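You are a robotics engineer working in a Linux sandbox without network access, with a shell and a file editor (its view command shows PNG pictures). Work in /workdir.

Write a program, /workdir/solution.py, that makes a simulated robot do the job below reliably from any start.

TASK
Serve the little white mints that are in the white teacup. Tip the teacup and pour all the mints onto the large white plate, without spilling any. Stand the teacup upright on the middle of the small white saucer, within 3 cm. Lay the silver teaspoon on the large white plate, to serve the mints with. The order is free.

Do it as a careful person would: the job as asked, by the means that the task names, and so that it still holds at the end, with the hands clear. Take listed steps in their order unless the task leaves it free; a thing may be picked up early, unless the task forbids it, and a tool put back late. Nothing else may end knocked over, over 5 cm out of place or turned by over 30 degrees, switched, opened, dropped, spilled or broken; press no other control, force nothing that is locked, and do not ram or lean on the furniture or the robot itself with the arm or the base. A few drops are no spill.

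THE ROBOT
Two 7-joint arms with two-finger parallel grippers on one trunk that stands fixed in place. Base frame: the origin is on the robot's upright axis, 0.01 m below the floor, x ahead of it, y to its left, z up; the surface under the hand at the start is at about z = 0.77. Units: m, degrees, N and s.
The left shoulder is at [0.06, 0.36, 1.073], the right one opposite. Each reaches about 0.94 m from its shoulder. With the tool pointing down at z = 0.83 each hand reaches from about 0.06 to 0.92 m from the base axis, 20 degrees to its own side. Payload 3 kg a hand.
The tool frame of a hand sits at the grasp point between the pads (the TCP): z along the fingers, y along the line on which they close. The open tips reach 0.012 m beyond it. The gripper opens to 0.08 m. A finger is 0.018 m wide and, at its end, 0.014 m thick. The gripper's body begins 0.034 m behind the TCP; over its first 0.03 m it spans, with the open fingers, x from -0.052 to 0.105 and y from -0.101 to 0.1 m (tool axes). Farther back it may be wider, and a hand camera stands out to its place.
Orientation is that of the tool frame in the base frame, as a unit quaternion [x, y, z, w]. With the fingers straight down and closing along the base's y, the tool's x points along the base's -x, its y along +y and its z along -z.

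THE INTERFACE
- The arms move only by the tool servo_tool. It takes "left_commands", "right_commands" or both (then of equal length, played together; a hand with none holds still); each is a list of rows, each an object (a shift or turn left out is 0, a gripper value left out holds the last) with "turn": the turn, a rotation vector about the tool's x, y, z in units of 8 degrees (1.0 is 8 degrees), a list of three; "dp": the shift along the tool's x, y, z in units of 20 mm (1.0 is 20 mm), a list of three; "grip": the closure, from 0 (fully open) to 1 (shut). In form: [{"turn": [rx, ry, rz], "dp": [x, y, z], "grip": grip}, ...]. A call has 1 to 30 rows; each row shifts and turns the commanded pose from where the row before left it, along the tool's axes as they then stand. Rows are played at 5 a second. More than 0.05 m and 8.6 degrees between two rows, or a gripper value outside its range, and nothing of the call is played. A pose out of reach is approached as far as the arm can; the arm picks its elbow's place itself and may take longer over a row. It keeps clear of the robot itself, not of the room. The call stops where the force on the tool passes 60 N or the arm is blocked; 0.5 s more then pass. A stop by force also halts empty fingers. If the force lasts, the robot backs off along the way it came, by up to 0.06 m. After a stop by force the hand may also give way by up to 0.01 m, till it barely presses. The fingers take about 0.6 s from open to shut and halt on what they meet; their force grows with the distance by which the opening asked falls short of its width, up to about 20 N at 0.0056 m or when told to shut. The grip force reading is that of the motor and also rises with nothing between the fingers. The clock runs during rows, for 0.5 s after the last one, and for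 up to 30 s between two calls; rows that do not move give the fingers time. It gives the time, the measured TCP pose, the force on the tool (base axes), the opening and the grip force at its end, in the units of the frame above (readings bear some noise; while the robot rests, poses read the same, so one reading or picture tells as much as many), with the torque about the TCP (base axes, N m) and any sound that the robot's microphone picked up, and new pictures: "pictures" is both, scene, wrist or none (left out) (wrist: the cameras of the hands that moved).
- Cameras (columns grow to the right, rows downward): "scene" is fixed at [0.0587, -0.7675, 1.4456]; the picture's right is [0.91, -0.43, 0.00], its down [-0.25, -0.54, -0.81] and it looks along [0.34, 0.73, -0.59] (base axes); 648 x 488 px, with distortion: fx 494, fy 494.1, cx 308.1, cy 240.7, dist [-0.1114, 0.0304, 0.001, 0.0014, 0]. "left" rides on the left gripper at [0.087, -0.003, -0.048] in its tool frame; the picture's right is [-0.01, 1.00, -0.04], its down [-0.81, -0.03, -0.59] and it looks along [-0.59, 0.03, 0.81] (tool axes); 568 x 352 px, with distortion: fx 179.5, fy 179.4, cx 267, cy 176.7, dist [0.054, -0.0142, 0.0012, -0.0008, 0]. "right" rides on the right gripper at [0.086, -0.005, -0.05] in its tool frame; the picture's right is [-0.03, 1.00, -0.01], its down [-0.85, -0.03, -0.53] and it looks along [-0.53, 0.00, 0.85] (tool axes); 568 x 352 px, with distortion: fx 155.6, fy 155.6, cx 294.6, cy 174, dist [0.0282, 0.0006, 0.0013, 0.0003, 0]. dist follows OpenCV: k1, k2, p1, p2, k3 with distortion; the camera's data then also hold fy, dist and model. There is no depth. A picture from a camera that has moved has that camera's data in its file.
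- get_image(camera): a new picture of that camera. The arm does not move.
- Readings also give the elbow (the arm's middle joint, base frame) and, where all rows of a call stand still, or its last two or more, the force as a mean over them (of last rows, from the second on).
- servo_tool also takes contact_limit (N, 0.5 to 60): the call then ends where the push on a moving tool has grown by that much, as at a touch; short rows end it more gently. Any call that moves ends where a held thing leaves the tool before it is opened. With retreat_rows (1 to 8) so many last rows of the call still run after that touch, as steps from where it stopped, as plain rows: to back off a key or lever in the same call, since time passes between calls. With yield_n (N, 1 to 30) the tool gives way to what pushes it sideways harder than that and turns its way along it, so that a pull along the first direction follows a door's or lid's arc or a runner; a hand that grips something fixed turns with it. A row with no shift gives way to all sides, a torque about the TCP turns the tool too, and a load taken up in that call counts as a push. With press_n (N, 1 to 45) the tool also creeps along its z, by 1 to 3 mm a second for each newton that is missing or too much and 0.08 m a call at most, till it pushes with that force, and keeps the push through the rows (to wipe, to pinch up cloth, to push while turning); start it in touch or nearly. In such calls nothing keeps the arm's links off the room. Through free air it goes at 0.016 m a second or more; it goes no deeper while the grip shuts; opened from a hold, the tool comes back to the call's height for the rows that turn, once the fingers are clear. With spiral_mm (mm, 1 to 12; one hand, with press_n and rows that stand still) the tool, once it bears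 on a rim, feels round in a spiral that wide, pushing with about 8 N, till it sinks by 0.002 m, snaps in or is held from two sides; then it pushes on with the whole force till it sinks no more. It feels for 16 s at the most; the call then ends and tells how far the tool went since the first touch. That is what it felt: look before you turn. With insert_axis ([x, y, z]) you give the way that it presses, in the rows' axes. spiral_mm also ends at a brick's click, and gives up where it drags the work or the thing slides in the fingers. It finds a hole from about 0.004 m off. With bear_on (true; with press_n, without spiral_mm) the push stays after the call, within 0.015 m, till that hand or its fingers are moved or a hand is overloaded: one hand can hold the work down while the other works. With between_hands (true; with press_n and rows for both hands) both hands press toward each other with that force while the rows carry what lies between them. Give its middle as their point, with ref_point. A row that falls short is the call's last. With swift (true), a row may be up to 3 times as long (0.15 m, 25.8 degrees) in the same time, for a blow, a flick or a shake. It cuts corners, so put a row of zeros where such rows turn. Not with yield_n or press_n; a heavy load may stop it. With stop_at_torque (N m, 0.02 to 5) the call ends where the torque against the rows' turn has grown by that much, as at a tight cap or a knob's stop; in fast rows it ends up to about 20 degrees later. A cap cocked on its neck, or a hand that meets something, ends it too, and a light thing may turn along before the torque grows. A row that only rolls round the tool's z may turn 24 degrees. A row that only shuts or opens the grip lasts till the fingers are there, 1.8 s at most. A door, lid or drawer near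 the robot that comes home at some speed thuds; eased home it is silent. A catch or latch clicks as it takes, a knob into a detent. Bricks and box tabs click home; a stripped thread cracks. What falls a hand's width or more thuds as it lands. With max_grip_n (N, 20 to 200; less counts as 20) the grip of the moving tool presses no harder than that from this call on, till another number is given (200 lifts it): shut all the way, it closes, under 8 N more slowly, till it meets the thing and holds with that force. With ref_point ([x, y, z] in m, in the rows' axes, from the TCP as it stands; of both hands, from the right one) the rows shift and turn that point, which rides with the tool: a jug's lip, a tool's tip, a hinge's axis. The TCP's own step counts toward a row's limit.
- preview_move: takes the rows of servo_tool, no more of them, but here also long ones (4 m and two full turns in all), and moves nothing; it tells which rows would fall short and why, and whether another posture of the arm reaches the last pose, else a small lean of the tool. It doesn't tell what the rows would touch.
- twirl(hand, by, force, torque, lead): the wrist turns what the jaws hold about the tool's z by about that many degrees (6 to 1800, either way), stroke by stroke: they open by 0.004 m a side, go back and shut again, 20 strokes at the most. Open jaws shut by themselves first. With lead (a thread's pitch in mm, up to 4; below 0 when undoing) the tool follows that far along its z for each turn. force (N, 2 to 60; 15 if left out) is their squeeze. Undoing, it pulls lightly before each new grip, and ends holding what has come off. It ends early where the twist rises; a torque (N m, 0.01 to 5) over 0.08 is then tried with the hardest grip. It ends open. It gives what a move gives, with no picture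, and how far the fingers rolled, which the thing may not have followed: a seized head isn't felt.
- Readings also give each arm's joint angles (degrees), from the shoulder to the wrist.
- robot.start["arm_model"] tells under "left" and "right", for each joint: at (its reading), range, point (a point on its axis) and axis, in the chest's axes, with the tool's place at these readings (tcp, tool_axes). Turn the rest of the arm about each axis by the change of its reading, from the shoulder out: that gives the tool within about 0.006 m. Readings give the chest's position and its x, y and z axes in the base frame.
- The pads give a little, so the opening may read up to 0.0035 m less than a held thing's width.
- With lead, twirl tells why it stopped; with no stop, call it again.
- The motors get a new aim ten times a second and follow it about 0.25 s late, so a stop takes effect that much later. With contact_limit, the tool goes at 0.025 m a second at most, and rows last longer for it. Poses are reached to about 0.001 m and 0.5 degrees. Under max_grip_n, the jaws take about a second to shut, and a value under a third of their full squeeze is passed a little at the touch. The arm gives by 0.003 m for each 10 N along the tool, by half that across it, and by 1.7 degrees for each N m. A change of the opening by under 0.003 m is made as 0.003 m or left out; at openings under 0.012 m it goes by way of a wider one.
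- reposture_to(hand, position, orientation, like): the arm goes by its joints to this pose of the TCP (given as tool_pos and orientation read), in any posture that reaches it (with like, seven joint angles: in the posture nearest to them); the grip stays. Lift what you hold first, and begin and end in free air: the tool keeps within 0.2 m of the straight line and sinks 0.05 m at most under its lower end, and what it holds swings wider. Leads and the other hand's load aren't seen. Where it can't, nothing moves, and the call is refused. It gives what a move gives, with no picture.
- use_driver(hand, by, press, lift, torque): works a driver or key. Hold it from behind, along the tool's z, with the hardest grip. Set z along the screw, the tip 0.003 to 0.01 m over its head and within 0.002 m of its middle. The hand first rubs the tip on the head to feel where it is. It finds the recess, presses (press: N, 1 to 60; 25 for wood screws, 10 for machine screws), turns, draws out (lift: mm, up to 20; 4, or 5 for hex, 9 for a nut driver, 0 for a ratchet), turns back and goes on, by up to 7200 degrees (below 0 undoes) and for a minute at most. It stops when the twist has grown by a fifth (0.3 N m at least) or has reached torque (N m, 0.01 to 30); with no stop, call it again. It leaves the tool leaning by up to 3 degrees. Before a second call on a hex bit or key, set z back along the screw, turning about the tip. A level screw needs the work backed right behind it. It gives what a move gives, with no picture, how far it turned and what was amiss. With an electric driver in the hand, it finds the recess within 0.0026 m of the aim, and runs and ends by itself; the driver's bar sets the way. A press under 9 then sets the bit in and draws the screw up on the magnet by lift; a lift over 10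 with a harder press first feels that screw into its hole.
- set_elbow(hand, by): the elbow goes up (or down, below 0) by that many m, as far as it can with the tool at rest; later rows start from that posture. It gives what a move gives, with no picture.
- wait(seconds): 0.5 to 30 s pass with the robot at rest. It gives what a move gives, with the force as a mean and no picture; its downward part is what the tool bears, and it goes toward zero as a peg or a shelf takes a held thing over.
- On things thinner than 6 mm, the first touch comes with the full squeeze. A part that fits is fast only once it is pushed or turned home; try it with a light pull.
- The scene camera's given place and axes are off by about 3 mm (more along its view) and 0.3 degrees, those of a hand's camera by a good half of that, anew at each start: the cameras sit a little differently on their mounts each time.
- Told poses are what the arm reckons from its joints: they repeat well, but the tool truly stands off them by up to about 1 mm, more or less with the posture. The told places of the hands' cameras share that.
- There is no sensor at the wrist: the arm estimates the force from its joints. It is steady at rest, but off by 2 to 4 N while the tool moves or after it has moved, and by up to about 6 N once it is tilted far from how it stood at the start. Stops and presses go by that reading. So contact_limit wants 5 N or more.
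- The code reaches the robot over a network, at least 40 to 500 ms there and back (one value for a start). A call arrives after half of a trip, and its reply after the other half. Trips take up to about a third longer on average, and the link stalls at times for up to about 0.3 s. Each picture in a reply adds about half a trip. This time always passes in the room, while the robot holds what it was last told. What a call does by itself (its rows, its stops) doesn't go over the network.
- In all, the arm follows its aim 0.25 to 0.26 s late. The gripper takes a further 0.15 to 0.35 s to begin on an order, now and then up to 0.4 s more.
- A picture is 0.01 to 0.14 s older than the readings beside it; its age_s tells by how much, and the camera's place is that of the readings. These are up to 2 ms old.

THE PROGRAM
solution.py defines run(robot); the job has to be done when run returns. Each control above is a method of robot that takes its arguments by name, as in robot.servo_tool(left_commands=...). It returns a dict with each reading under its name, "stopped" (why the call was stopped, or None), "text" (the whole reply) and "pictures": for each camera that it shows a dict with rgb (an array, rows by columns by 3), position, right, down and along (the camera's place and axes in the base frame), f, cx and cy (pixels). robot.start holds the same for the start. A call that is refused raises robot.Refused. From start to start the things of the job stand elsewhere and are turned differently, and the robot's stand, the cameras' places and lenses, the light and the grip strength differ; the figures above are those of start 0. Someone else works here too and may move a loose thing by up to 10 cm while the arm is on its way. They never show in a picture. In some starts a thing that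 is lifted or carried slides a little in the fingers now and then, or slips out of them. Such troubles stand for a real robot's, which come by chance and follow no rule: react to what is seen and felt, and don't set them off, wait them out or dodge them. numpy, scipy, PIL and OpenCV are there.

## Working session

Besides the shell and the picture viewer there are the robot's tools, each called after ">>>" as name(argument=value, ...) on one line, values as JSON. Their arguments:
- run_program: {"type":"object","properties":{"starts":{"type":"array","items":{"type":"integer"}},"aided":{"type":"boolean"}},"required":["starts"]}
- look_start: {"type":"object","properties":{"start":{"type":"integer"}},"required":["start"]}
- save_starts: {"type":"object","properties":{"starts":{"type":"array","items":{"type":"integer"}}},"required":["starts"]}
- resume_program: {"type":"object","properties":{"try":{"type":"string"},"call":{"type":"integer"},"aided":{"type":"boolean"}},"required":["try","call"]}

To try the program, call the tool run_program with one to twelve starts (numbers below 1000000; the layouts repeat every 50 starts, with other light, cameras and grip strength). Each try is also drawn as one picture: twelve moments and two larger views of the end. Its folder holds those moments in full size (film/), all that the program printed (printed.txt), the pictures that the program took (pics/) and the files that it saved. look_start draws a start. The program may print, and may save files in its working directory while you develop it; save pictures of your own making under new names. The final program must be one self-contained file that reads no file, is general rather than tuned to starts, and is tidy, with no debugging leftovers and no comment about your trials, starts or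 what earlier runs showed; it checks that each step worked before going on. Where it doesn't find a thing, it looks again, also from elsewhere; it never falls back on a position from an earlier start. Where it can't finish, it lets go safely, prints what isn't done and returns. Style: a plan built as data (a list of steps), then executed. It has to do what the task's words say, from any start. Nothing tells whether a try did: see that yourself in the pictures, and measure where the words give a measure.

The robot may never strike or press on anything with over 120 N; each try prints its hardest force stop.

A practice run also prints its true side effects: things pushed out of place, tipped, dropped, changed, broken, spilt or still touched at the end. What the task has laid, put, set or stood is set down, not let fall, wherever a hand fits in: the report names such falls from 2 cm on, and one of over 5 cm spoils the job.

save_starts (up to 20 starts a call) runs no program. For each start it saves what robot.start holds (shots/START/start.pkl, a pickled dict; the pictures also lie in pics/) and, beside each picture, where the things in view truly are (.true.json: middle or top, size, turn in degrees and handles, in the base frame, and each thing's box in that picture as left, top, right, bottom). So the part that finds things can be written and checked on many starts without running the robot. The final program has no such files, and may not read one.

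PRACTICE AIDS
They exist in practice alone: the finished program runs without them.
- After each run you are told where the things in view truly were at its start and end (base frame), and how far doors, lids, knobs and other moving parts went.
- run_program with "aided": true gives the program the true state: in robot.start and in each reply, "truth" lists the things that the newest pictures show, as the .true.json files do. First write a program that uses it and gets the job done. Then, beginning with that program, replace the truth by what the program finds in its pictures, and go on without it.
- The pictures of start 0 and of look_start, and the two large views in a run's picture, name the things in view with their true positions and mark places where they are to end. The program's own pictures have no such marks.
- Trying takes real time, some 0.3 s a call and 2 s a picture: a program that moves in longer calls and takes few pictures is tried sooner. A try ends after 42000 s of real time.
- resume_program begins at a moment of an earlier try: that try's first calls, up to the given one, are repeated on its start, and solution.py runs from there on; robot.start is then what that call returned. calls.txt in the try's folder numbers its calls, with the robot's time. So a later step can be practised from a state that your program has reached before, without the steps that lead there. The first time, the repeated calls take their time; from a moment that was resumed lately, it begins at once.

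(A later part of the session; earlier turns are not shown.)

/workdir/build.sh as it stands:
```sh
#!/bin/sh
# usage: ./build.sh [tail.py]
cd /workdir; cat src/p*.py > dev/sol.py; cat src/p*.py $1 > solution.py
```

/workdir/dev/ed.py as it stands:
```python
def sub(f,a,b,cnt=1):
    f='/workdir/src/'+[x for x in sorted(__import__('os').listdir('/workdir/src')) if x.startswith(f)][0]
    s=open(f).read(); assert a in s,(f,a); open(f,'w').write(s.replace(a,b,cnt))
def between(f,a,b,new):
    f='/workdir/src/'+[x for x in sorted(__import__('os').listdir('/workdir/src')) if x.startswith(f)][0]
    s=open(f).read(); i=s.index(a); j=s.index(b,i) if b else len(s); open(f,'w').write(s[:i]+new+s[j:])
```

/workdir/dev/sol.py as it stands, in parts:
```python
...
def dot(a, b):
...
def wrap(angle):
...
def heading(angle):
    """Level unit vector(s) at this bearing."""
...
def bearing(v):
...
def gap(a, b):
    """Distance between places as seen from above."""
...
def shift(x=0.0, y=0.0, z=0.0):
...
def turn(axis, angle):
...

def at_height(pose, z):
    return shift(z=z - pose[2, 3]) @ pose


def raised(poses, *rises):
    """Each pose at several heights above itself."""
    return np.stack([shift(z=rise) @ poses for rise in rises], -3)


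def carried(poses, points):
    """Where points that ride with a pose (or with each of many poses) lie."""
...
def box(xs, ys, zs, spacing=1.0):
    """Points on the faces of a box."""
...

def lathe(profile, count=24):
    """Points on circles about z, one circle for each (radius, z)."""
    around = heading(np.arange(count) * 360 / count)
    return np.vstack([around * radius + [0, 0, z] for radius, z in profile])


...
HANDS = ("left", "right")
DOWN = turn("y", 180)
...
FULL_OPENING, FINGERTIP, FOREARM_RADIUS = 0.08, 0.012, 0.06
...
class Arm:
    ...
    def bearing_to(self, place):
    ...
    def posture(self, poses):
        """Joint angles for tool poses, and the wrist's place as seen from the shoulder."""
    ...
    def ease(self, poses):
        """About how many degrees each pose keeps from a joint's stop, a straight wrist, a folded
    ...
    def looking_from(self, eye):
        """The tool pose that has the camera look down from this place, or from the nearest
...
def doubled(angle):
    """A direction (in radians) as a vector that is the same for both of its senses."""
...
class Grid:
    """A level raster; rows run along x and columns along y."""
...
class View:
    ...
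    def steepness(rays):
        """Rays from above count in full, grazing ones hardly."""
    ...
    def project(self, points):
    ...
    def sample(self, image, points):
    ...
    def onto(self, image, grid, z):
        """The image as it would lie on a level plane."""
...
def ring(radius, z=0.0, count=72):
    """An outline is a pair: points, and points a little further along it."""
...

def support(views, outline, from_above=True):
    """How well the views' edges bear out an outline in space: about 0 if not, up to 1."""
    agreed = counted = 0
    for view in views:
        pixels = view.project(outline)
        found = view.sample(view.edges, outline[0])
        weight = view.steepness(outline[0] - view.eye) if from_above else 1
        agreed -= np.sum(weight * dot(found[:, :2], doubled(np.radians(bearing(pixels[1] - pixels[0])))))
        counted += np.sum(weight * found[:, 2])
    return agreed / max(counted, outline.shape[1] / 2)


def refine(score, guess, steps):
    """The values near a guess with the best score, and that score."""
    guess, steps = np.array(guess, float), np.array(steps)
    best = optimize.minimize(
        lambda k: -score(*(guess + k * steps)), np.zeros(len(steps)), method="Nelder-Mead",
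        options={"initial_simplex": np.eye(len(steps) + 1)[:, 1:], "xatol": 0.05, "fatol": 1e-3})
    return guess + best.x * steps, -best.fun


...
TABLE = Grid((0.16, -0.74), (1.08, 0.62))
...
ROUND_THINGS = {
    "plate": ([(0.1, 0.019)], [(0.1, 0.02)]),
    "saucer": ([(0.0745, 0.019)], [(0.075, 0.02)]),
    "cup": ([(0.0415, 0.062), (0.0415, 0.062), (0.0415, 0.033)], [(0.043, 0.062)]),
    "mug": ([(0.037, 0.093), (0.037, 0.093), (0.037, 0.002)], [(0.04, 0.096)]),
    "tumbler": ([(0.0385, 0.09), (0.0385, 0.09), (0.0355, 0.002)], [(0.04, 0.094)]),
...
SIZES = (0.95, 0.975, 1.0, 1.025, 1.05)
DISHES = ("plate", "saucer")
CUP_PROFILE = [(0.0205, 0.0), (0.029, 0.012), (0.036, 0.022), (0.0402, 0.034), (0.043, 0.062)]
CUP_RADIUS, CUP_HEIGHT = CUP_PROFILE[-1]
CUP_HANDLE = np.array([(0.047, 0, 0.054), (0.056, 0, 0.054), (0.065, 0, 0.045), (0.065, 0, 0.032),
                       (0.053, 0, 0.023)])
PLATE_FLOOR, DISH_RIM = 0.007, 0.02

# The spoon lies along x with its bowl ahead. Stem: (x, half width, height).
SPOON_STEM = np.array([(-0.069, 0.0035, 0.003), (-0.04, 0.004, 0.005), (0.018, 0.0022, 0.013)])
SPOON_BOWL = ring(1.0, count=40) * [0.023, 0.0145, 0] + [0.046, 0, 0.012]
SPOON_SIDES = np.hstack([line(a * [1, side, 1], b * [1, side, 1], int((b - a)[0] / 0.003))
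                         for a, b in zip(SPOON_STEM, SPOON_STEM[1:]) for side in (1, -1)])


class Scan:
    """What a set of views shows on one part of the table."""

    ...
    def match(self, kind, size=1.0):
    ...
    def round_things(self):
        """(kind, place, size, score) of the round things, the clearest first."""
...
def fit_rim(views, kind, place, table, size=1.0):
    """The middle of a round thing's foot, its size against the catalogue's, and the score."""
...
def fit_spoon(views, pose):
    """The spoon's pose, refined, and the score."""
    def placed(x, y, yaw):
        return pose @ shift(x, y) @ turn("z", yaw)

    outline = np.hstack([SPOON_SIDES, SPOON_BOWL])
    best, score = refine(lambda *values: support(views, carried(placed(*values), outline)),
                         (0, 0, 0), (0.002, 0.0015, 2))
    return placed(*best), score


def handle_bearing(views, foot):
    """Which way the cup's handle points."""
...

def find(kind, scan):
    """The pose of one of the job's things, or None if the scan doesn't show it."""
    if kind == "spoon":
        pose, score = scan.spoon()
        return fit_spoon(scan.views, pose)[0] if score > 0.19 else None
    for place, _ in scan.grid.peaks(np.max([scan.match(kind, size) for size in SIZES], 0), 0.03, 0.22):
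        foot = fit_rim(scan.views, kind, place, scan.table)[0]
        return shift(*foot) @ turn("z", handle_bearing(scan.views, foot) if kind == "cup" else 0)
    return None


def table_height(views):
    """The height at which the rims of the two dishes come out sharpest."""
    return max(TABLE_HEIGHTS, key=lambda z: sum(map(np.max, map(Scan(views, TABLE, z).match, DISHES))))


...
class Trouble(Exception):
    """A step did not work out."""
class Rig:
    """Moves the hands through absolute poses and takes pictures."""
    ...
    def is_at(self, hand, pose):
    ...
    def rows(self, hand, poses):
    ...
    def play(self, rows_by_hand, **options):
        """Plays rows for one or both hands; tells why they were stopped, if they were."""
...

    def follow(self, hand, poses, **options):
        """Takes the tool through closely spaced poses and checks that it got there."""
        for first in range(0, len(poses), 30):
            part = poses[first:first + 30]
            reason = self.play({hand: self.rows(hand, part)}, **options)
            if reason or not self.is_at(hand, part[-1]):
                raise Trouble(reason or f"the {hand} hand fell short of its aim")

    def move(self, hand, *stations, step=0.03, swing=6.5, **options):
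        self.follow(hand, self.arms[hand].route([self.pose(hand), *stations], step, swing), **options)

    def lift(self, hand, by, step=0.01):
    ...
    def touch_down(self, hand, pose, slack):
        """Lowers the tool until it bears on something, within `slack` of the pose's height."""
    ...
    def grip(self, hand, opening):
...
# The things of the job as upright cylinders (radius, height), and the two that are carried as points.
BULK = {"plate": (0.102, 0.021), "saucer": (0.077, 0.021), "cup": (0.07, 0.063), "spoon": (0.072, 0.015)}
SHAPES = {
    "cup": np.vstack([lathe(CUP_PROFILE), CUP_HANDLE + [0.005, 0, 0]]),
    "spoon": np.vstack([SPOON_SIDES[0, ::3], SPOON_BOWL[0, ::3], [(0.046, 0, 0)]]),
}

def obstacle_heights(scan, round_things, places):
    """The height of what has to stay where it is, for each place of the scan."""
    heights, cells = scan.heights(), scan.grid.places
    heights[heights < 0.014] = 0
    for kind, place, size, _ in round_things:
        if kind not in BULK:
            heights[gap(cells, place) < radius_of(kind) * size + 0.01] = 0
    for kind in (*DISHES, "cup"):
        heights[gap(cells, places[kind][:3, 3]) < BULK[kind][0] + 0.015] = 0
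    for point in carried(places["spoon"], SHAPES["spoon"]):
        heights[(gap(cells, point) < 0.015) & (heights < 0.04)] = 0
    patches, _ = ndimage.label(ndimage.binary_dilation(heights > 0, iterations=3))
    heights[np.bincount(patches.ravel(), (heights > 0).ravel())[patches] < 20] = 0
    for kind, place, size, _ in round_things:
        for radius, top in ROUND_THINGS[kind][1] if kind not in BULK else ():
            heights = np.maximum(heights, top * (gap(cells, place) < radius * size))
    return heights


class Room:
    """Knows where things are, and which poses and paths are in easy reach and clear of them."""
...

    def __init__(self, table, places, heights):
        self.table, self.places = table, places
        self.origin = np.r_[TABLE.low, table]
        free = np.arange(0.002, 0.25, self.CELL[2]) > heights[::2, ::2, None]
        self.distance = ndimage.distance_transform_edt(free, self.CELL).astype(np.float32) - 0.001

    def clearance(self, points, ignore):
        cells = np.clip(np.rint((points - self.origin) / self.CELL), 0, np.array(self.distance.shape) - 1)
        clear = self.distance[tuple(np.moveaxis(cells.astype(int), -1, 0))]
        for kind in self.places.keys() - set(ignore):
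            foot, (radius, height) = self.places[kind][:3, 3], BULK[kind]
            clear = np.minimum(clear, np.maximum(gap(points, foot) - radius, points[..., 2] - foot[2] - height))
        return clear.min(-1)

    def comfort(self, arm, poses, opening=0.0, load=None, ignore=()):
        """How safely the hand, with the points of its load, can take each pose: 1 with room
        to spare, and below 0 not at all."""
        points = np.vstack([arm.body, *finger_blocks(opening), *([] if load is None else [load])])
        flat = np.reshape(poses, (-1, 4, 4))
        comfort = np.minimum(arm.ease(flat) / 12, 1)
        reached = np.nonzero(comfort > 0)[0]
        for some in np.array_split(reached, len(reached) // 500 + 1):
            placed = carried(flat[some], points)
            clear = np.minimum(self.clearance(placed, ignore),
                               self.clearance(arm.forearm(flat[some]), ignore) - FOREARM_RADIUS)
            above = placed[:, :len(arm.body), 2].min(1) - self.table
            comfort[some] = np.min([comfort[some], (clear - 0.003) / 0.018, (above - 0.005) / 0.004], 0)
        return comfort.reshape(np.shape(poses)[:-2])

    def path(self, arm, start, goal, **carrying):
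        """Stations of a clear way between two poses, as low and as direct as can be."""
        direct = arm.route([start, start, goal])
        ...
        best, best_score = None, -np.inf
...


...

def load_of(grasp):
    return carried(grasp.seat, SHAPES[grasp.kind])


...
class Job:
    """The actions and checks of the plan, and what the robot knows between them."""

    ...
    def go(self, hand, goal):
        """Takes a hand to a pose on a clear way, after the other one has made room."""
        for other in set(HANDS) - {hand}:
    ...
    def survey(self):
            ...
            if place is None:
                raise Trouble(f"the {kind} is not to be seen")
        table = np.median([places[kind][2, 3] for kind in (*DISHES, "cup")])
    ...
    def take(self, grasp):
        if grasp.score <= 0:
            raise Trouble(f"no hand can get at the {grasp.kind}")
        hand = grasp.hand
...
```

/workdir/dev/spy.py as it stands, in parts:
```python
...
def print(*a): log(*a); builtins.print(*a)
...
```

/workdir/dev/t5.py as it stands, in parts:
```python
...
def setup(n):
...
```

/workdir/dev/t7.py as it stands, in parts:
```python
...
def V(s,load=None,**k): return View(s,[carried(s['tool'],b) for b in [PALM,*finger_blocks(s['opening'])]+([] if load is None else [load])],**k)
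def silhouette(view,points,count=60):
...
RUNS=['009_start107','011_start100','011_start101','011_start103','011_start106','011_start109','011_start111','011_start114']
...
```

View /workdir/tmp/a.jpg

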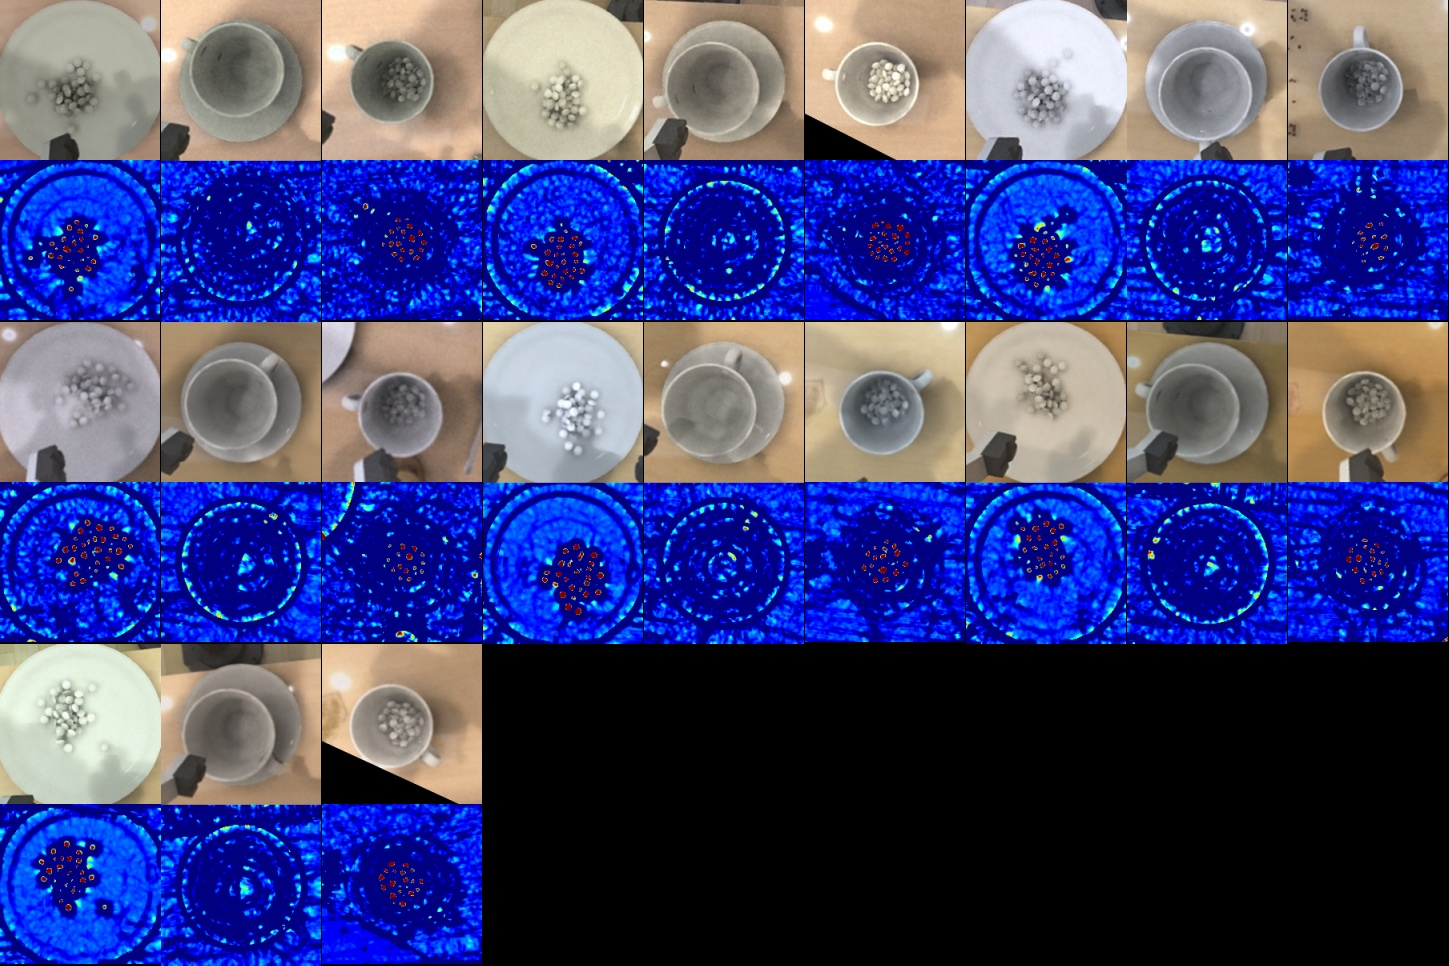

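```bash
cd /workdir
cp -r src /tmp/src_ctx2; cd dev && python - <<'E'
from ed import *
# geometry
between('p1','def at_height','def raised','''def at_height(poses, z):
    poses = np.array(poses)
    poses[..., 2, 3] = z
    return poses


''')
sub('p1','''def lathe(''','''def in_parts(items, size):
    return [items[first:first + size] for first in range(0, len(items), size)]


def lathe(''')
# vision
between('p3','def support','def refine','''def silhouette(view, points, count=60):
    """The outline that a convex solid shows to a view."""
    pixels = view.project(points).astype(np.float32)
    corners = cv2.convexHull(pixels, returnPoints=False)[:, 0]
    corners = np.r_[corners, corners[0]]
    lengths = np.r_[0, np.cumsum(norm(np.diff(pixels[corners], axis=0), axis=1))]
    marks = (np.arange(count) + [[0], [0.1]]) * lengths[-1] / count
    return np.stack([np.interp(marks, lengths, values) for values in points[corners].T], -1)


def support(views, outline, from_above=True):
    """How well the views' edges bear out an outline in space: about 0 if not, up to 1."""
    agreed = counted = 0
    for view in views:
        pixels = view.project(outline)
        found = view.sample(view.edges, outline[0])
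        weight = view.steepness(outline[0] - view.eye) if from_above else 1
        agreed -= dot(weight, dot(found[..., :2], doubled(np.radians(bearing(pixels[1] - pixels[0])))))
        counted += dot(weight, found[..., 2])
    return agreed / np.maximum(counted, outline.shape[-2] / 2)


''')
# things
sub('p4','''CUP_RADIUS, CUP_HEIGHT = CUP_PROFILE[-1]
''','''CUP_RADIUS, CUP_HEIGHT = CUP_PROFILE[-1]
CUP_BODY = lathe(CUP_PROFILE)
''')
sub('p4','''for side in (1, -1)])


class Scan''','''for side in (1, -1)])
SPOON_OUTLINE = np.hstack([SPOON_SIDES, SPOON_BOWL])


class Scan''')
sub('p4','''    outline = np.hstack([SPOON_SIDES, SPOON_BOWL])
    best, score = refine(lambda *values: support(views, carried(placed(*values), outline)),''','''    best, score = refine(lambda *values: support(views, carried(placed(*values), SPOON_OUTLINE)),''')
between('p4','def find(','def table_height','''def find(kind, scans):
    """The pose of one of the job's things in the scan that shows it best, or None if none does."""
    if kind == "spoon":
        pose, score = max((scan.spoon() for scan in scans), key=lambda found: found[1])
        return fit_spoon(scans[0].views, pose)[0] if score > 0.19 else None
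    scores = np.array([np.max([scan.match(kind, size) for size in SIZES], 0) for scan in scans])
    if scores.max() < 0.22:
        return None
    level, *cell = np.unravel_index(scores.argmax(), scores.shape)
    scan = scans[level]
    foot = fit_rim(scan.views, kind, scan.grid.places[tuple(cell)], scan.table)[0]
    return shift(*foot) @ turn("z", handle_bearing(scan.views, foot) if kind == "cup" else 0)


def offset_seen(view, kind, pose):
    """How far from its pose a close view shows a thing, or None if it doesn't show it."""
    if kind == "cup":
        outline = silhouette(view, carried(pose, CUP_BODY))
    else:
        outline = carried(pose, SPOON_OUTLINE if kind == "spoon" else ring(*ROUND_THINGS[kind][0][0]))
    steps = np.arange(-0.111, 0.112, 0.003) if kind in DISHES else np.arange(-0.04, 0.041, 0.002)
    offsets = np.array(list(itertools.product(steps, steps, (-0.0045, -0.0015, 0.0015, 0.0045))))
    scores = support([view], outline[:, None] + offsets[:, None], from_above=False)
    scores[gap(offsets, (0, 0)) > LEEWAY] *= 0.85
    return offsets[scores.argmax()] if scores.max() > 0.28 else None


def cup_offset(view, tool, seat):
    """How far from its seat the holding hand's view shows the cup, along the tool's axes."""
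    def misfit(offset):
        outline = silhouette(view, carried(tool @ shift(*offset) @ seat, CUP_BODY))
        return -support([view], outline, from_above=False) * (1 - 8 * norm(offset))

    fits = [optimize.differential_evolution(misfit, [(-far, far), (-0.007, 0.007), (-far, far)],
                                            maxiter=40, seed=0, polish=False) for far in (0.007, 0.018, 0.03)]
    return min(fits, key=lambda fit: fit.fun).x


def find_mints(views, middle, radius):
    """The places of the small bright spots that the views show within a circle."""
    grid, spots, width = Grid.around(middle, radius + 0.012, 0.001), [], 2.6
    for view in views:
        light = np.log(view.onto(view.rgb, grid, middle[2]).mean(2) + 20)
        xx, xy, yy = (ndimage.gaussian_filter(light - light.mean(), width, order) * width**2
                      for order in ((2, 0), (1, 1), (0, 2)))
        spots.append(-(xx + yy) / 2 - np.hypot((xx - yy) / 2, xy))
    peaks = grid.peaks(np.median(spots, 0) * (gap(grid.places, middle) < radius), 0.004, 0.018)
    return np.reshape([place for place, _ in peaks], (-1, 2))


''')
sub('p4','PLATE_FLOOR, DISH_RIM = 0.007, 0.02\n','PLATE_FLOOR, DISH_RIM = 0.007, 0.02\nLEEWAY = 0.011    # a thing that seems this far off may not have moved at all\n')
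# rig
between('p5','    def follow','    def move','''    def follow(self, hand, poses, **options):
        """Takes the tool through closely spaced poses and checks that it got there."""
        for part in in_parts(poses, 30):
            reason = self.play({hand: self.rows(hand, part)}, **options)
            if reason or not self.is_at(hand, part[-1]):
                raise Trouble(reason or f"the {hand} hand fell short of its aim")

''')
# room
sub('p6','"plate": (0.102, 0.021), "saucer": (0.077, 0.021)','"plate": (0.102, 0.026), "saucer": (0.077, 0.026)')
sub('p6','lathe(CUP_PROFILE)','CUP_BODY')
sub('p6','load=None, ignore=()):','load=None, ignore=(), slack=0):')
sub('p6','arm.ease(flat) / 12','(arm.ease(flat) + slack) / 12')
between('p6','    def path','','''    def path(self, arm, start, goal, opening, load=None, ignore=()):
        """Closely spaced poses of a clear way. An empty hand keeps high; a load is carried
        low over the table, and not nearer to its edge than the things stand."""
        if load is None:
            cruise, front = max(start[2, 3], goal[2, 3], self.table + 0.16), -np.inf
        else:
            cruise = goal[2, 3] - carried(goal, load)[:, 2].min() + self.table + CARRY_HEIGHT
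            front = min(place[0, 3] for place in self.places.values())
        slack = max(5, 2 - arm.ease(start))
        direct, middle = arm.route([start, start, goal]), (start[:3, 3] + goal[:3, 3]) / 2
        detours = [np.zeros(3)] + [far * heading(b) for far in (0.1, 0.2) for b in range(0, 360, 45)]
        least, best = BLOCKED / 2, None
        for detour, share in itertools.product(detours, (0.5, 0, 1)):
            extra = norm(detour) + abs(share - 0.5) / 10
            if extra + 0.05 > least:
                break
            via = direct[round(share * (len(direct) - 1))].copy()
            via[:3, 3] = middle + detour
            route = arm.route([start, start, via, goal], 0.02, 5)
            cost, way = over_the_top(route, cruise,
                                     lambda poses: self.comfort(arm, poses, opening, load, ignore, slack))
            cost += extra + np.maximum(front - route[:, 0, 3], 0).sum()
            if cost < least:
                least, best = cost, way
        if best is None:
            raise Trouble(f"the {arm.name} hand has no clear way")
        return best


def over_the_top(route, cruise, comfort_of):
    """The cost and the poses of the best way along a route, with steps up and down where they pay."""
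    first, last = route[[0, -1], 2, 3]
    levels = np.union1d(np.arange(min(first, last, cruise), max(first, last, cruise + 0.17), 0.013),
                        (first, last, cruise))
    poses = np.stack([at_height(route, z) for z in levels], 1)
    comfort = comfort_of(poses)
    comfort[0, levels >= first] -= min(comfort[0, levels == first].item() - 0.1, 0)
    costs = np.where(comfort > 0, 0.03 / np.maximum(comfort, 0.03) - 0.03, BLOCKED) + 0.2 * abs(levels - cruise)
    total, came_from = np.where(levels == first, 0, np.inf), []
    for cost in costs:
        climb = np.cumsum(cost + 1e-4) - cost / 2
        totals = (total + cost)[:, None] + abs(climb - climb[:, None])
        total = totals.min(0)
        came_from.append(totals.argmin(0))
    level, way = np.searchsorted(levels, last), []
    for column, before in zip(poses[::-1], came_from[::-1]):
        way.extend(column[np.linspace(level, before[level], abs(level - before[level]) + 1, dtype=int)])
        level = before[level]
    return total[levels == last].item(), np.array(way[-2::-1])


''')
sub('p6','''

def obstacle_heights''','''CARRY_HEIGHT = 0.026
BLOCKED = 100.0    # the cost of a pose that can't be taken


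def obstacle_heights''')
E
cat > ../src/p7_choices.py <<'E'
# ---------------------------------------------------------------- ways to grip, pour and set down

# Each choice has a score that tells how good it is: from 0 down it can't be done.
# A grasp's `width` is the opening and its `seat` the thing's pose in the tool frame, once the fingers are shut.
Grasp = namedtuple("Grasp", "score hand kind pose opening width seat")
Setdown = namedtuple("Setdown", "score pose onto")
Pour = namedtuple("Pour", "score yaw outward lead")

HOVER, RELEASE = 0.045, 0.018
POURING_LEAN = 40
TILTS = np.r_[0:90:5, 90:130:0.5, [130] * 20]
PLATE_PROFILE = ([0.055, 0.092, 0.11, 0.14], [PLATE_FLOOR, DISH_RIM, DISH_RIM, 0])


def best_of(choices):
    return max(choices, key=lambda choice: choice.score)


def rated(comfort, cost):
    """Ranks what is possible by comfort and cost, ahead of all that is not."""
    return np.where(comfort > 0, comfort * np.exp(-np.asarray(cost)), comfort)


def load_of(grasp):
    return carried(grasp.seat, SHAPES[grasp.kind])


def cup_grasps(room, arm):
    """The best pinch of the cup's wall to either side of the lip, for each lean of the hand. To pour,
    the hand leans far back, so that it is still above the plate when the cup is tipped past level."""
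    cup, opening = room.places["cup"], 0.032
    for side, lean in itertools.product((1, -1), (POURING_LEAN, 20, 0)):
        pinch = (shift(-0.002, side * (CUP_RADIUS - 0.0022), CUP_HEIGHT - 0.009)
                 @ turn("x", -5 * side) @ turn("y", -lean) @ DOWN)
        lips = np.array([lip for lip in range(-180, 180, 5) if abs(wrap(lip + 90 * side)) >= 45])
        poses = np.array([cup @ turn("z", lip) @ pinch for lip in lips])
        comfort = room.comfort(arm, raised(poses, 0, HOVER, 2 * HOVER), opening, ignore=("cup",))
        scores = rated(comfort.min(1), np.interp(abs(lips), (20, 55, 90), (1, 0.1, 0)))
        pose = poses[scores.argmax()]
        yield Grasp(scores.max(), arm.name, "cup", pose, opening, 0.005, inv(pose) @ cup)


def spoon_holds():
    """(place along the spoon, skew, roll, offset to one side, cost) of the ways to pinch a spoon. Its
    stem has to be taken square, or it rolls on edge; its bowl can also be taken askew."""
    for x, aside in itertools.product((0.006, -0.004, -0.014, -0.026, -0.038), (0, -0.012, 0.012, -0.024, 0.024)):
        yield x, 0, 0, aside, 10 * abs(x) + 45 * abs(aside)
    for x, roll in itertools.product((0.006, -0.004, -0.012), (-14, -7, 7, 14)):
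        yield x, 0, roll, 0, 10 * abs(x) + abs(roll) / 50
    for skew, aside in itertools.product(range(-60, 61, 10), (0, -0.007, 0.007, -0.014, 0.014)):
        yield 0.046, skew, 0, aside, 0.3 + (skew / 100)**2 + 15 * abs(aside)


def spoon_grasps(room, arm):
    """The best grasp of the spoon's stem and of its bowl, for each way that the hand faces and leans."""
    for facing, lean in itertools.product((0, 180), (0, -14, 14, -28)):
        grasps = {"stem": [], "bowl": []}
        for x, skew, roll, aside, cost in spoon_holds():
            part = "bowl" if x > SPOON_STEM[-1, 0] else "stem"
            pinch = (shift(x, 0, 0.008) @ turn("z", facing + skew) @ turn("x", roll) @ turn("y", -lean)
                     @ DOWN @ shift(z=-0.007))
            width = np.ptp(carried(inv(pinch), SPOON_BOWL[0])[:, 1]) if part == "bowl" else 0.007
            opening = width + 2 * abs(aside) + 0.02
            if opening <= FULL_OPENING:
                pose = room.places["spoon"] @ pinch @ shift(y=aside)
                comfort = room.comfort(arm, raised(pose, 0, HOVER), opening, ignore=("spoon",)).min()
                score = rated(comfort, cost + abs(lean) * (0.006 + max(-x, 0) / 4))
                grasps[part].append(Grasp(score, arm.name, "spoon", pose, opening, width, inv(pinch)))
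        yield from map(best_of, grasps.values())


def choose_setdown(room, arm, grasp, places, costs, onto=None):
    """The best of these poses for the held thing, as a pose of the tool."""
    poses = np.array(places) @ inv(grasp.seat)
    comfort = room.comfort(arm, raised(poses, 0, HOVER, 2 * HOVER), grasp.width + RELEASE, load_of(grasp),
                           (grasp.kind, onto))
    twist = abs(arm.posture(poses)[0] - arm.posture(grasp.pose)[0])[:, 6]
    scores = rated(comfort.min(1), costs + twist / 1500)
    return Setdown(scores.max(), poses[scores.argmax()], onto)


def choose_stand(room, arm, grasp):
    middle = room.places["saucer"] @ shift(z=PLATE_FLOOR)
    return choose_setdown(room, arm, grasp, [middle @ turn("z", yaw) for yaw in range(0, 360, 10)], 0, "saucer")


def choose_lay(room, arm, grasp):
    """The best place for the spoon on the plate, with the fingers and the spoon beside the mints."""
    middle = room.places["plate"] @ shift(z=PLATE_FLOOR + 0.002)
    places = np.array([middle @ turn("z", around) @ shift(along, aside) for around in range(0, 360, 15)
                       for aside in (-0.044, -0.034, -0.024, -0.012, 0.012, 0.024, 0.034, 0.044)
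                       for along in (-0.01, 0, 0.01)])
    reach = (grasp.width + RELEASE) / 2 + 0.012
    fingers = carried(places @ inv(grasp.seat), box((-0.009, 0.009), (-reach, reach), (0.01, 0.01), 0.01))
    spoon = carried(places, SHAPES["spoon"])
    costs = 0
    for points, weight, room_for_them in ((spoon, 1.5, 0.076), (fingers, 2.5, 0.07)):
        nearest = gap(points[:, :, None], room.mints["plate"]).min(2, initial=1)
        costs += weight * np.clip(1.2 - nearest / 0.012, 0, 1).mean(1)
        costs += 30 * np.maximum(gap(points, middle[:3, 3]).max(1) - room_for_them, 0)
    return choose_setdown(room, arm, grasp, places, costs, "plate")


def choose_aside(room, arm, grasp, near=None):
    """A free spot for the held thing between the things of the job, in reach of both hands."""
    corners = np.array([place[:3, 3] for place in room.places.values()])
    shares = np.array([s for s in itertools.product(range(9), repeat=len(corners)) if sum(s) == 8]) / 8
    spots = np.c_[shares @ corners[:, :2], np.full(len(shares), room.table)]
    free = room.clearance(spots[:, None] + [0, 0, 0.01], (grasp.kind,))
    farthest = np.maximum(gap(spots, arm.shoulder), gap(spots, arm.other_shoulder))
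    costs = 15 * np.maximum(0.15 - free, 0) + 8 * np.maximum(farthest - 0.65, 0)
    if near is not None:
        costs += 10 * gap(spots, near)
    options = [(shift(*spots[i]) @ turn("z", yaw), costs[i])
               for i in np.argsort(costs)[:50] for yaw in range(0, 360, 20)]
    return choose_setdown(room, arm, grasp, *zip(*options))


def tipping(arm, grasp, outward, lead):
    """Tool poses, one for each of TILTS, that tip the cup toward +x with its lip close over a plate at the
    origin. The lip circles, so that the mints lie flat in a band on the `outward` side and leave room for
    the spoon. The upright cup stands off by `lead` the same way, and comes in before the mints slide."""
    cup = grasp.seat @ turn("z", bearing(-grasp.seat[0]))
    poses = []
    for count, tilt in enumerate(TILTS):
        circling = heading(18 * count) * [0.009, 0.028, 0] * np.interp(tilt, (90, 95), (0, 1))
        lip = carried(turn("z", outward), circling + [0.019 + np.interp(tilt, (40, 85), (lead, 0)), 0, 0])[0]
        pose = shift(*lip) @ shift(-0.014) @ turn("y", tilt) @ shift(-CUP_RADIUS, 0, -CUP_HEIGHT) @ inv(cup)
        rises = []
        for points, margin in ((load_of(grasp), np.interp(tilt, (40, 80), (0.024, 0.012))), (arm.body, 0.008)):
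            points = carried(pose, points)
            rises.append((np.interp(gap(points, (0, 0)), *PLATE_PROFILE) + margin - points[:, 2]).max())
        poses.append(shift(z=max(rises)) @ pose)
    return np.array(poses)


def choose_pour(room, arm, grasp):
    """The best way to tip the cup over the plate; none counts that would pour from high up."""
    choices, yaws = [Pour(-1, 0, 0, 0)], range(0, 360, 10)
    for lead, outward in itertools.product((0, 0.05, 0.1), range(0, 360, 45)):
        poses = tipping(arm, grasp, outward, lead)[np.r_[0:18:2, 18:100:13, 100:len(TILTS):5]]
        fall = carried(poses[-4:] @ grasp.seat, CUP_BODY)[..., 2].min(1).mean() - PLATE_FLOOR
        if fall < 0.04:
            poses = np.array([room.places["plate"] @ turn("z", yaw) @ poses for yaw in yaws])
            comfort = room.comfort(arm, poses, grasp.width, load_of(grasp), ("cup", "plate"))
            scores = rated(comfort.min(1), 2 * lead + 25 * (fall - 0.012) + 1 - comfort.mean(1))
            choices.append(Pour(scores.max(), yaws[scores.argmax()], outward, lead))
    return best_of(choices)


E
cat > ../src/p8_job.py <<'E'
# ---------------------------------------------------------------- the job

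SURVEY = {
    "left": [(0.42, 0.36), (0.42, 0.18), (0.40, 0.0), (0.54, 0.05), (0.60, 0.18), (0.62, 0.36),
             (0.84, 0.32), (0.86, 0.17), (0.80, 0.02)],
    "right": [(0.42, -0.13), (0.40, -0.31), (0.38, -0.49), (0.58, -0.47), (0.62, -0.30), (0.58, -0.13),
              (0.82, -0.12), (0.84, -0.28), (0.80, -0.44)],
}
SURVEY_HEIGHTS = (1.12, 1.09, 1.16)
PARKED = {"left": shift(0.36, 0.62, 1.12) @ turn("z", 40) @ DOWN,
          "right": shift(0.36, -0.62, 1.12) @ turn("z", -40) @ DOWN}
GRASPS = {"cup": cup_grasps, "spoon": spoon_grasps}
FLOOR_RADII = {"cup": 0.022, "plate": 0.082}
CLOSE_UP = 0.75       # the zoom for things that are very near the camera
MOST_SLIDE = 0.012    # a cup that has slid further in the fingers is taken anew


class Job:
    """The actions and checks of the plan, and what the robot knows between them."""

    def __init__(self, robot):
        self.rig = Rig(robot)
        self.arms = self.rig.arms
        self.survey_heights = itertools.cycle(SURVEY_HEIGHTS)
        self.room = None
        self.held = None
        self.poured = False

    # -------- moving about

    def go(self, hand, goal):
        """Takes a hand to a pose on a clear way, after the other one has made room."""
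        for other in set(HANDS) - {hand}:
            self.park(other)
        self.travel(hand, goal)

    def travel(self, hand, goal):
        holding = self.held and self.held.hand == hand
        carrying = (load_of(self.held), (self.held.kind,)) if holding else ()
        way = self.room.path(self.arms[hand], self.rig.pose(hand), goal, self.rig.opening(hand), *carrying)
        if holding:
            self.held.carry(way)
        else:
            self.rig.follow(hand, way)

    def park(self, hand):
        if not self.rig.is_at(hand, PARKED[hand]):
            self.travel(hand, PARKED[hand])

    def clear_hands(self):
        for hand in sorted(HANDS, key=lambda hand: -self.rig.pose(hand)[2, 3]):
            self.park(hand)

    # -------- looking

    def survey(self):
        """Looks over the whole table with both hands' cameras, each time from another height."""
        views, height = [], next(self.survey_heights)
        self.rig.play({hand: [{"grip": 0}] for hand in HANDS})
        for eyes in zip(*SURVEY.values()):
            aims = {hand: self.arms[hand].looking_from((*eye, height)) for hand, eye in zip(SURVEY, eyes)}
            reason = self.rig.play({hand: self.rig.rows(hand, self.arms[hand].route([self.rig.pose(hand), aim, aim]))
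                                    for hand, aim in aims.items()})
            if reason:
                raise Trouble(reason)
            views += map(self.rig.view, HANDS)
        table = self.room.table if self.room else table_height(views)
        scans = [Scan(views, TABLE, table + level) for level in (LEVELS if self.room else LEVELS[:1])]
        places = dict(self.room.places) if self.room else {}
        for kind in BULK:
            pose = find(kind, scans)
            if pose is not None:
                places[kind] = pose
            elif kind not in places:
                raise Trouble(f"the {kind} is not to be seen")
        if not self.room:
            table = np.median([places[kind][2, 3] for kind in (*DISHES, "cup")])
        self.room = Room(table, places, obstacle_heights(scans[0], scans[0].round_things(), places))

    def locate(self, *kinds):
        """Looks closely at where the first of these things was, and finds them all there."""
        place = self.room.places[kinds[0]][:3, 3]
        arm = min(self.arms.values(), key=lambda arm: gap(place, arm.shoulder))
        views = []
        for around in (135, -135, -45, 45):
            eye = place + [0, 0, 0.25] + 0.065 * heading(arm.bearing_to(place) + around)
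            self.go(arm.name, arm.looking_from(eye))
            self.rig.grip(arm.name, FULL_OPENING)
            views.append(self.rig.view(arm.name))
        scans = [Scan(views, Grid.around(place, 0.2), self.room.table + level, doubt=0.5) for level in LEVELS]
        for kind in kinds:
            pose = find(kind, scans)
            if pose is None:
                raise Trouble(f"the {kind} is not where it was")
            self.room.put(kind, pose)
            if kind in FLOOR_RADII:
                self.room.mints[kind] = find_mints(views, pose[:3, 3] + [0, 0, 0.01], FLOOR_RADII[kind])

    def still_there(self, kind, hand):
        """Whether a thing that the hand has come close to is where it was; if not, notes where it is."""
        view = self.rig.view(hand, load_of(self.held) if self.held else None, zoom=CLOSE_UP)
        offset = offset_seen(view, kind, self.room.places[kind])
        if offset is None:
            raise Trouble(f"the {kind} is not where it was")
        if gap(offset, (0, 0)) > LEEWAY:
            self.room.put(kind, shift(*offset) @ self.room.places[kind])
        return gap(offset, (0, 0)) <= LEEWAY

    # -------- taking and setting down

    def take_for(self, kind, *uses):
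        """Takes a thing in a way that suits what follows. Where no way does, it first moves it to a free spot."""
        for may_move in (True, False):
            self.locate(kind)
            grasps = [grasp for arm in self.arms.values() for grasp in GRASPS[kind](self.room, arm)]
            fitting = best_for(self.room, self.arms, grasps, uses)
            if not may_move or fitting.score > 0.15 * best_of(grasps).score:
                break
            self.take(best_of(grasps))
            self.set_down(choose_aside)
        self.take(fitting)

    def take(self, grasp):
        if grasp.score <= 0:
            raise Trouble(f"no hand can get at the {grasp.kind}")
        hand = grasp.hand
        self.rig.grip(hand, grasp.opening)
        self.go(hand, shift(z=HOVER) @ grasp.pose)
        if not self.still_there(grasp.kind, hand):
            raise Trouble(f"the {grasp.kind} has moved")
        if grasp.kind == "spoon":
            self.rig.touch_down(hand, grasp.pose, 0.011)
        else:
            self.rig.move(hand, grasp.pose, step=0.005, contact_limit=8)
        self.rig.grip(hand, 0)
        self.held = Hold(self.rig, grasp)
        self.rig.lift(hand, CARRY_HEIGHT)
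        self.held.check(look=True)

    def choose(self, how, *more):
        choice = how(self.room, self.arms[self.held.hand], self.held, *more)
        if choice.score <= 0:
            raise Trouble(f"there is no room to handle the {self.held.kind}")
        return choice

    def set_down(self, how, *more):
        hand = self.held.hand
        for _ in range(3):
            choice = self.choose(how, *more)
            self.go(hand, shift(z=0.035) @ choice.pose)
            if not choice.onto or self.still_there(choice.onto, hand):
                break
        else:
            raise Trouble(f"the {choice.onto} is not where it was")
        self.held.check(look=True)
        self.rig.touch_down(hand, choice.pose, 0.016)
        self.release()

    def release(self):
        hand, kind = self.held.hand, self.held.kind
        self.room.put(kind, self.rig.pose(hand) @ self.held.seat)
        self.rig.grip(hand, max(self.rig.opening(hand), self.held.width) + RELEASE)
        self.held = None
        self.rig.lift(hand, HOVER)

    def let_go(self):
        """Frees the hand: what it still holds is set down on the nearest free spot."""
        if self.held and self.held.is_lost():
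            self.release()
        elif self.held:
            self.held.most_slide = np.inf
            self.set_down(choose_aside, (self.rig.pose(self.held.hand) @ self.held.seat)[:3, 3])

    def start_afresh(self):
        if self.room:
            self.let_go()
            self.clear_hands()
            self.survey()

    # -------- actions

    def take_cup_to_pour(self):
        self.take_for("cup", choose_stand, choose_pour)

    def take_cup_to_stand(self):
        self.take_for("cup", choose_stand)

    def take_spoon(self):
        self.locate("plate")
        self.take_for("spoon", choose_lay)

    def pour(self):
        """Tips the cup over the plate and, whatever happens, brings it upright again there."""
        hold, way = self.held, self.choose(choose_pour)
        frame = self.room.places["plate"] @ turn("z", way.yaw)

        def poses():
            return frame @ tipping(self.arms[hold.hand], hold, way.outward, way.lead)

        self.go(hold.hand, poses()[0])
        try:
            hold.carry(poses()[TILTS <= 40])
            if not self.still_there("plate", hold.hand):
                raise Trouble("the plate has moved")
            for stage in in_parts(np.nonzero(TILTS > 40)[0], 11):
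                hold.check(look=True)
                self.rig.move(hold.hand, *poses()[stage], step=0.012)
            self.poured = True
        finally:
            if not hold.is_lost():
                tilt = np.degrees(np.arccos(np.clip((self.rig.pose(hold.hand) @ hold.seat)[2, 2], -1, 1)))
                back = poses()[(TILTS <= 90) & (TILTS <= tilt)][::-1]
                self.rig.move(hold.hand, *shift(z=0.015) @ [self.rig.pose(hold.hand), *back], step=0.01, swing=5.5)

    def stand_cup(self):
        self.set_down(choose_stand)

    def lay_spoon(self):
        self.set_down(choose_lay)

    # -------- checks

    def knows_the_table(self):
        return self.room is not None

    def cup_is_empty(self):
        if self.poured:
            self.locate("cup")
        return self.poured and not len(self.room.mints["cup"])

    def rests_on(self, kind, dish, within):
        def is_near():
            return gap(self.room.places[kind][:3, 3], self.room.places[dish][:3, 3]) < within

        if is_near():
            self.locate(dish, kind)
        return is_near()

    def cup_is_on_saucer(self):
        return self.rests_on("cup", "saucer", 0.022)

    def spoon_is_on_plate(self):
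        return self.rests_on("spoon", "plate", 0.062)

    def hands_are_clear(self):
        return not self.held and all(self.rig.is_at(hand, PARKED[hand]) for hand in HANDS)


class Hold:
    """A grasp once the fingers are shut: keeps track of how the thing sits in them."""

    def __init__(self, rig, grasp):
        self.rig = rig
        self.hand, self.kind, self.pose, self.seat = grasp.hand, grasp.kind, grasp.pose, grasp.seat
        self.width = rig.opening(self.hand)
        self.slide, self.most_slide = np.zeros(3), MOST_SLIDE
        self.camera_error = self.seen_offset(np.zeros(3)) if self.kind == "cup" else None

    def seen_offset(self, camera_error):
        view = self.rig.view(self.hand, zoom=CLOSE_UP)
        return cup_offset(view, self.rig.pose(self.hand), shift(*camera_error) @ self.seat)

    def is_lost(self):
        return self.rig.opening(self.hand) < 0.0007

    def check(self, look=False):
        """Feels that the thing is still held; looks at the cup if asked or if the fingers have moved."""
        if self.is_lost():
            raise Trouble(f"the {self.kind} is not in the hand")
        if self.kind == "cup" and (look or abs(self.rig.opening(self.hand) - self.width) > 0.00025):
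            self.width = self.rig.opening(self.hand)
            offset = self.seen_offset(self.camera_error) * [1, 0, 1]
            if norm(offset) > 0.003:
                self.seat, self.slide = shift(*offset) @ self.seat, self.slide + offset
            if norm(self.slide) > self.most_slide:
                raise Trouble("the cup has slid in the fingers")

    def carry(self, poses):
        for part in in_parts(poses, 4):
            self.rig.follow(self.hand, part)
            self.check()


# ---------------------------------------------------------------- the plan

Step = namedtuple("Step", "goal actions is_done")

PLAN = [
    Step("find the things on the table", [Job.survey], Job.knows_the_table),
    Step("pour all the mints onto the plate", [Job.take_cup_to_pour, Job.pour, Job.stand_cup], Job.cup_is_empty),
    Step("stand the cup on the middle of the saucer", [Job.take_cup_to_stand, Job.stand_cup], Job.cup_is_on_saucer),
    Step("lay the spoon on the plate", [Job.take_spoon, Job.lay_spoon], Job.spoon_is_on_plate),
    Step("clear the hands", [Job.let_go, Job.clear_hands], Job.hands_are_clear),
]
ATTEMPTS = 6


def carry_out(step, job, failures):
    """Does a step until its check holds; after a failure it puts down what it holds and looks anew."""
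    failed = False
    for attempt in range(ATTEMPTS + 1):
        try:
            if failed or job.held:
                job.start_afresh()
            failed = False
            if step.is_done(job):
                return True
            for action in step.actions if attempt < ATTEMPTS else ():
                action(job)
        except failures as failure:
            print(f"Trying to {step.goal}: {failure}")
            failed = True
    return False


def run(robot):
    job = Job(robot)
    for step in PLAN:
        possible = step is PLAN[0] or job.knows_the_table()
        done = possible and carry_out(step, job, (Trouble, robot.Refused))
        print(f"{'Done' if done else 'NOT done'}: {step.goal}.")
E
python - <<'E'
from ed import *
sub('p7','def load_of','''def best_for(room, arms, grasps, uses):
    """The best grasp, scored together with what has to follow from it."""
    best = grasps[0]._replace(score=0)
    for grasp in sorted(grasps, key=lambda grasp: -grasp.score):
        for use in uses:
            if grasp.score > best.score:
                grasp = grasp._replace(score=grasp.score * use(room, arms[grasp.hand], grasp).score)
        best = best_of([best, grasp])
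    return best


def load_of''')
sub('p4','LEEWAY =','LEVELS = (0, PLATE_FLOOR)    # a thing stands on the table or in a dish\nLEEWAY =')
between('p6','    def __init__(self, table','        self.origin','''    def __init__(self, table, places, heights):
        self.table, self.places = table, {}
        for kind, pose in places.items():
            self.put(kind, pose)
        self.mints = {kind: np.zeros((0, 2)) for kind in ("cup", "plate")}
''')
sub('p6','    def clearance','''    def put(self, kind, pose):
        """Notes where a thing stands, level on the table or in a dish."""
        in_dish = kind not in DISHES and any(gap(pose[:3, 3], self.places[dish][:3, 3]) < BULK[dish][0]
                                             for dish in DISHES)
        self.places[kind] = shift(*pose[:2, 3], self.table + LEVELS[in_dish]) @ turn("z", bearing(pose[:3, 0]))

    def clearance''')
E
cd .. && ./build.sh && cd dev && cat > t11.py <<'E'
from t5 import *
for n in ([int(a) for a in sys.argv[1:]] or range(20)):
    rig,room=setup(n); t0=time.time(); A=rig.arms; out=[n]
    def way(g,a,b,load=True):
        try:
            c=(load_of(g),(g.kind,)) if load else (); w=room.path(A[g.hand],a,b,g.width if load else g.opening,*c)
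            return '[%d up%d c%.1f]'%(len(w),(carried(w,load_of(g))[...,2].min(1).max()-room.table)*1000,room.comfort(A[g.hand],w,g.width,*c,slack=5).min())
        except Trouble: return 'NOWAY'
    G=[g for a in A.values() for g in cup_grasps(room,a)]; g=best_for(room,A,G,(choose_stand,choose_pour)); arm=A[g.hand]; out+=[g.hand[0],'%.2f/%.2f'%(g.score,best_of(G).score)]
    if g.score>0:
        p=choose_pour(room,arm,g); s=choose_stand(room,arm,g); P=room.places['plate']@turn('z',p.yaw)@tipping(arm,g,p.outward,p.lead)
        out+=[p[1:],'fall',round((carried(P[-20:]@g.seat,CUP_BODY)[...,2].min(1).mean()-room.table-.007)*1000),way(g,shift(z=.026)@g.pose,P[0]),way(g,shift(z=.015)@P[0],shift(z=.035)@s.pose)]
        room.mints['plate']=carried(room.places['plate']@turn('z',p.yaw+p.outward),lathe([(.3,0),(.65,0),(1,0)],12)*[.02,.04,0]+[.02,0,0])[:,:2]
    room.put('cup',room.places['saucer']); t1=time.time()
    G=[g for a in A.values() for g in spoon_grasps(room,a)]; g=best_for(room,A,G,(choose_lay,)); e=best_of(G); out+=['| SPOON',g.hand[0],'%.2f/%.2f'%(g.score,e.score)]
    relay=g.score<=.15*e.score; g=e if relay else g; s=(choose_aside if relay else choose_lay)(room,A[g.hand],g)
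    out+=['w%d o%d x%d'%(g.width*1000,g.opening*1000,inv(g.seat)[0,3]*1000),'RELAY'*int(relay),way(g,PARKED[g.hand],shift(z=HOVER)@g.pose,0),way(g,shift(z=.026)@g.pose,shift(z=.035)@s.pose)]
    print(*out,'t',round(t1-t0),round(time.time()-t1),flush=True)
E
python t11.py
```

```text
0 r 0.31/1.00 (80, 270, 0.1) fall 37 [30 up52 c0.8] [46 up52 c0.7] | SPOON l 0.35/0.57 w34 o54 x43  [55 up335 c1.0] [40 up52 c0.7] t 6 9
1 r 0.35/1.00 (80, 270, 0.1) fall 37 [28 up52 c0.8] [46 up52 c0.7] | SPOON l 0.71/0.85 w7 o27 x-3  [56 up349 c1.0] [54 up91 c0.8] t 7 10
2 r 0.26/1.00 (70, 270, 0.05) fall 37 [34 up52 c0.8] [32 up52 c0.7] | SPOON l 0.08/0.12 w7 o27 x-39  [62 up344 c1.0] [54 up143 c0.8] t 6 10
3 r 0.47/1.00 (70, 270, 0.05) fall 37 [19 up51 c0.8] [22 up52 c0.7] | SPOON l 0.00/0.00 w7 o27 x-5  [62 up351 c0.2] [46 up104 c0.2] t 4 11
4 r 0.47/1.00 (90, 270, 0.05) fall 37 [24 up52 c0.8] [42 up52 c0.7] | SPOON l 0.65/0.79 w7 o27 x-7  [61 up339 c1.0] [26 up52 c0.8] t 6 9
5 r 0.39/1.00 (90, 180, 0) fall 35 [22 up52 c0.8] [36 up52 c0.7] | SPOON l 0.80/0.96 w7 o27 x-3  [55 up339 c1.0] [24 up52 c0.8] t 8 8
6 l 0.13/1.00 (190, 225, 0) fall 37 [23 up52 c0.8] [18 up52 c0.7] | SPOON l 0.39/0.49 w36 o70 x48  [63 up342 c1.0] [24 up65 c0.8] t 5 11
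7 r 0.55/1.00 (90, 180, 0) fall 35 [23 up51 c0.8] [38 up52 c0.7] | SPOON l 0.70/0.87 w7 o27 x-2  [56 up351 c1.0] [28 up52 c0.8] t 8 8
8 r 0.25/1.00 (70, 270, 0.05) fall 37 [28 up52 c0.8] [46 up52 c0.7] | SPOON l 0.00/0.00 w31 o51 x46  [57 up337 c0.5] [89 up91 c0.3] t 7 11
9 r 0.41/1.00 (80, 225, 0.05) fall 36 [29 up51 c0.8] [46 up52 c0.7] | SPOON l 0.00/0.05 w31 o79 x44 RELAY [58 up345 c0.3] [43 up104 c0.2] t 7 10
10 r 0.22/1.00 (60, 270, 0.1) fall 37 [27 up51 c0.8] [48 up52 c0.7] | SPOON l 0.33/0.63 w31 o51 x46  [58 up347 c1.0] [60 up130 c0.8] t 6 10
11 r 0.39/1.00 (110, 90, 0) fall 35 [26 up52 c0.6] [48 up52 c0.7] | SPOON l 0.00/0.16 w29 o49 x46 RELAY [60 up347 c0.5] [35 up104 c0.2] t 7 9
12 r 0.43/1.00 (80, 315, 0.1) fall 37 [35 up51 c0.8] [43 up52 c0.7] | SPOON l 0.45/0.56 w7 o27 x-4  [56 up344 c1.0] [54 up78 c0.8] t 9 11
13 r 0.43/1.00 (110, 180, 0) fall 35 [22 up52 c0.8] [40 up52 c0.7] | SPOON l 0.32/0.45 w29 o77 x49  [55 up341 c1.0] [87 up130 c0.8] t 7 11
14 r 0.39/1.00 (120, 180, 0) fall 35 [30 up52 c0.8] [46 up52 c0.7] | SPOON l 0.00/0.00 w7 o51 x-39  [52 up348 c0.4] [83 up104 c0.1] t 7 11
15 r 0.13/1.00 (80, 225, 0.05) fall 36 [31 up51 c0.8] [48 up52 c0.6] | SPOON l 0.49/0.59 w7 o27 x-2  [54 up348 c0.9] [56 up91 c0.7] t 7 9
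16 l 0.24/1.00 (170, 270, 0) fall 37 [24 up52 c0.6] [34 up52 c0.7] | SPOON l 0.52/0.62 w7 o27 x-4  [53 up343 c1.0] [58 up91 c0.8] t 6 9
17 r 0.48/1.00 (100, 270, 0.05) fall 37 [26 up52 c0.8] [38 up52 c0.7] | SPOON l 0.16/0.48 w7 o27 x6  [55 up338 c0.9] [60 up130 c0.8] t 6 11
18 r 0.54/1.00 (120, 225, 0) fall 36 [22 up52 c0.8] [32 up52 c0.7] | SPOON l 0.00/-0.00 w7 o27 x5  [55 up336 c0.1] [42 up91 c-0.2] t 6 10
19 r 0.54/1.00 (130, 180, 0) fall 35 [14 up52 c0.8] [24 up52 c0.7] | SPOON l 0.43/0.47 w34 o54 x46  [55 up343 c1.0] [40 up130 c0.8] t 8 9
```

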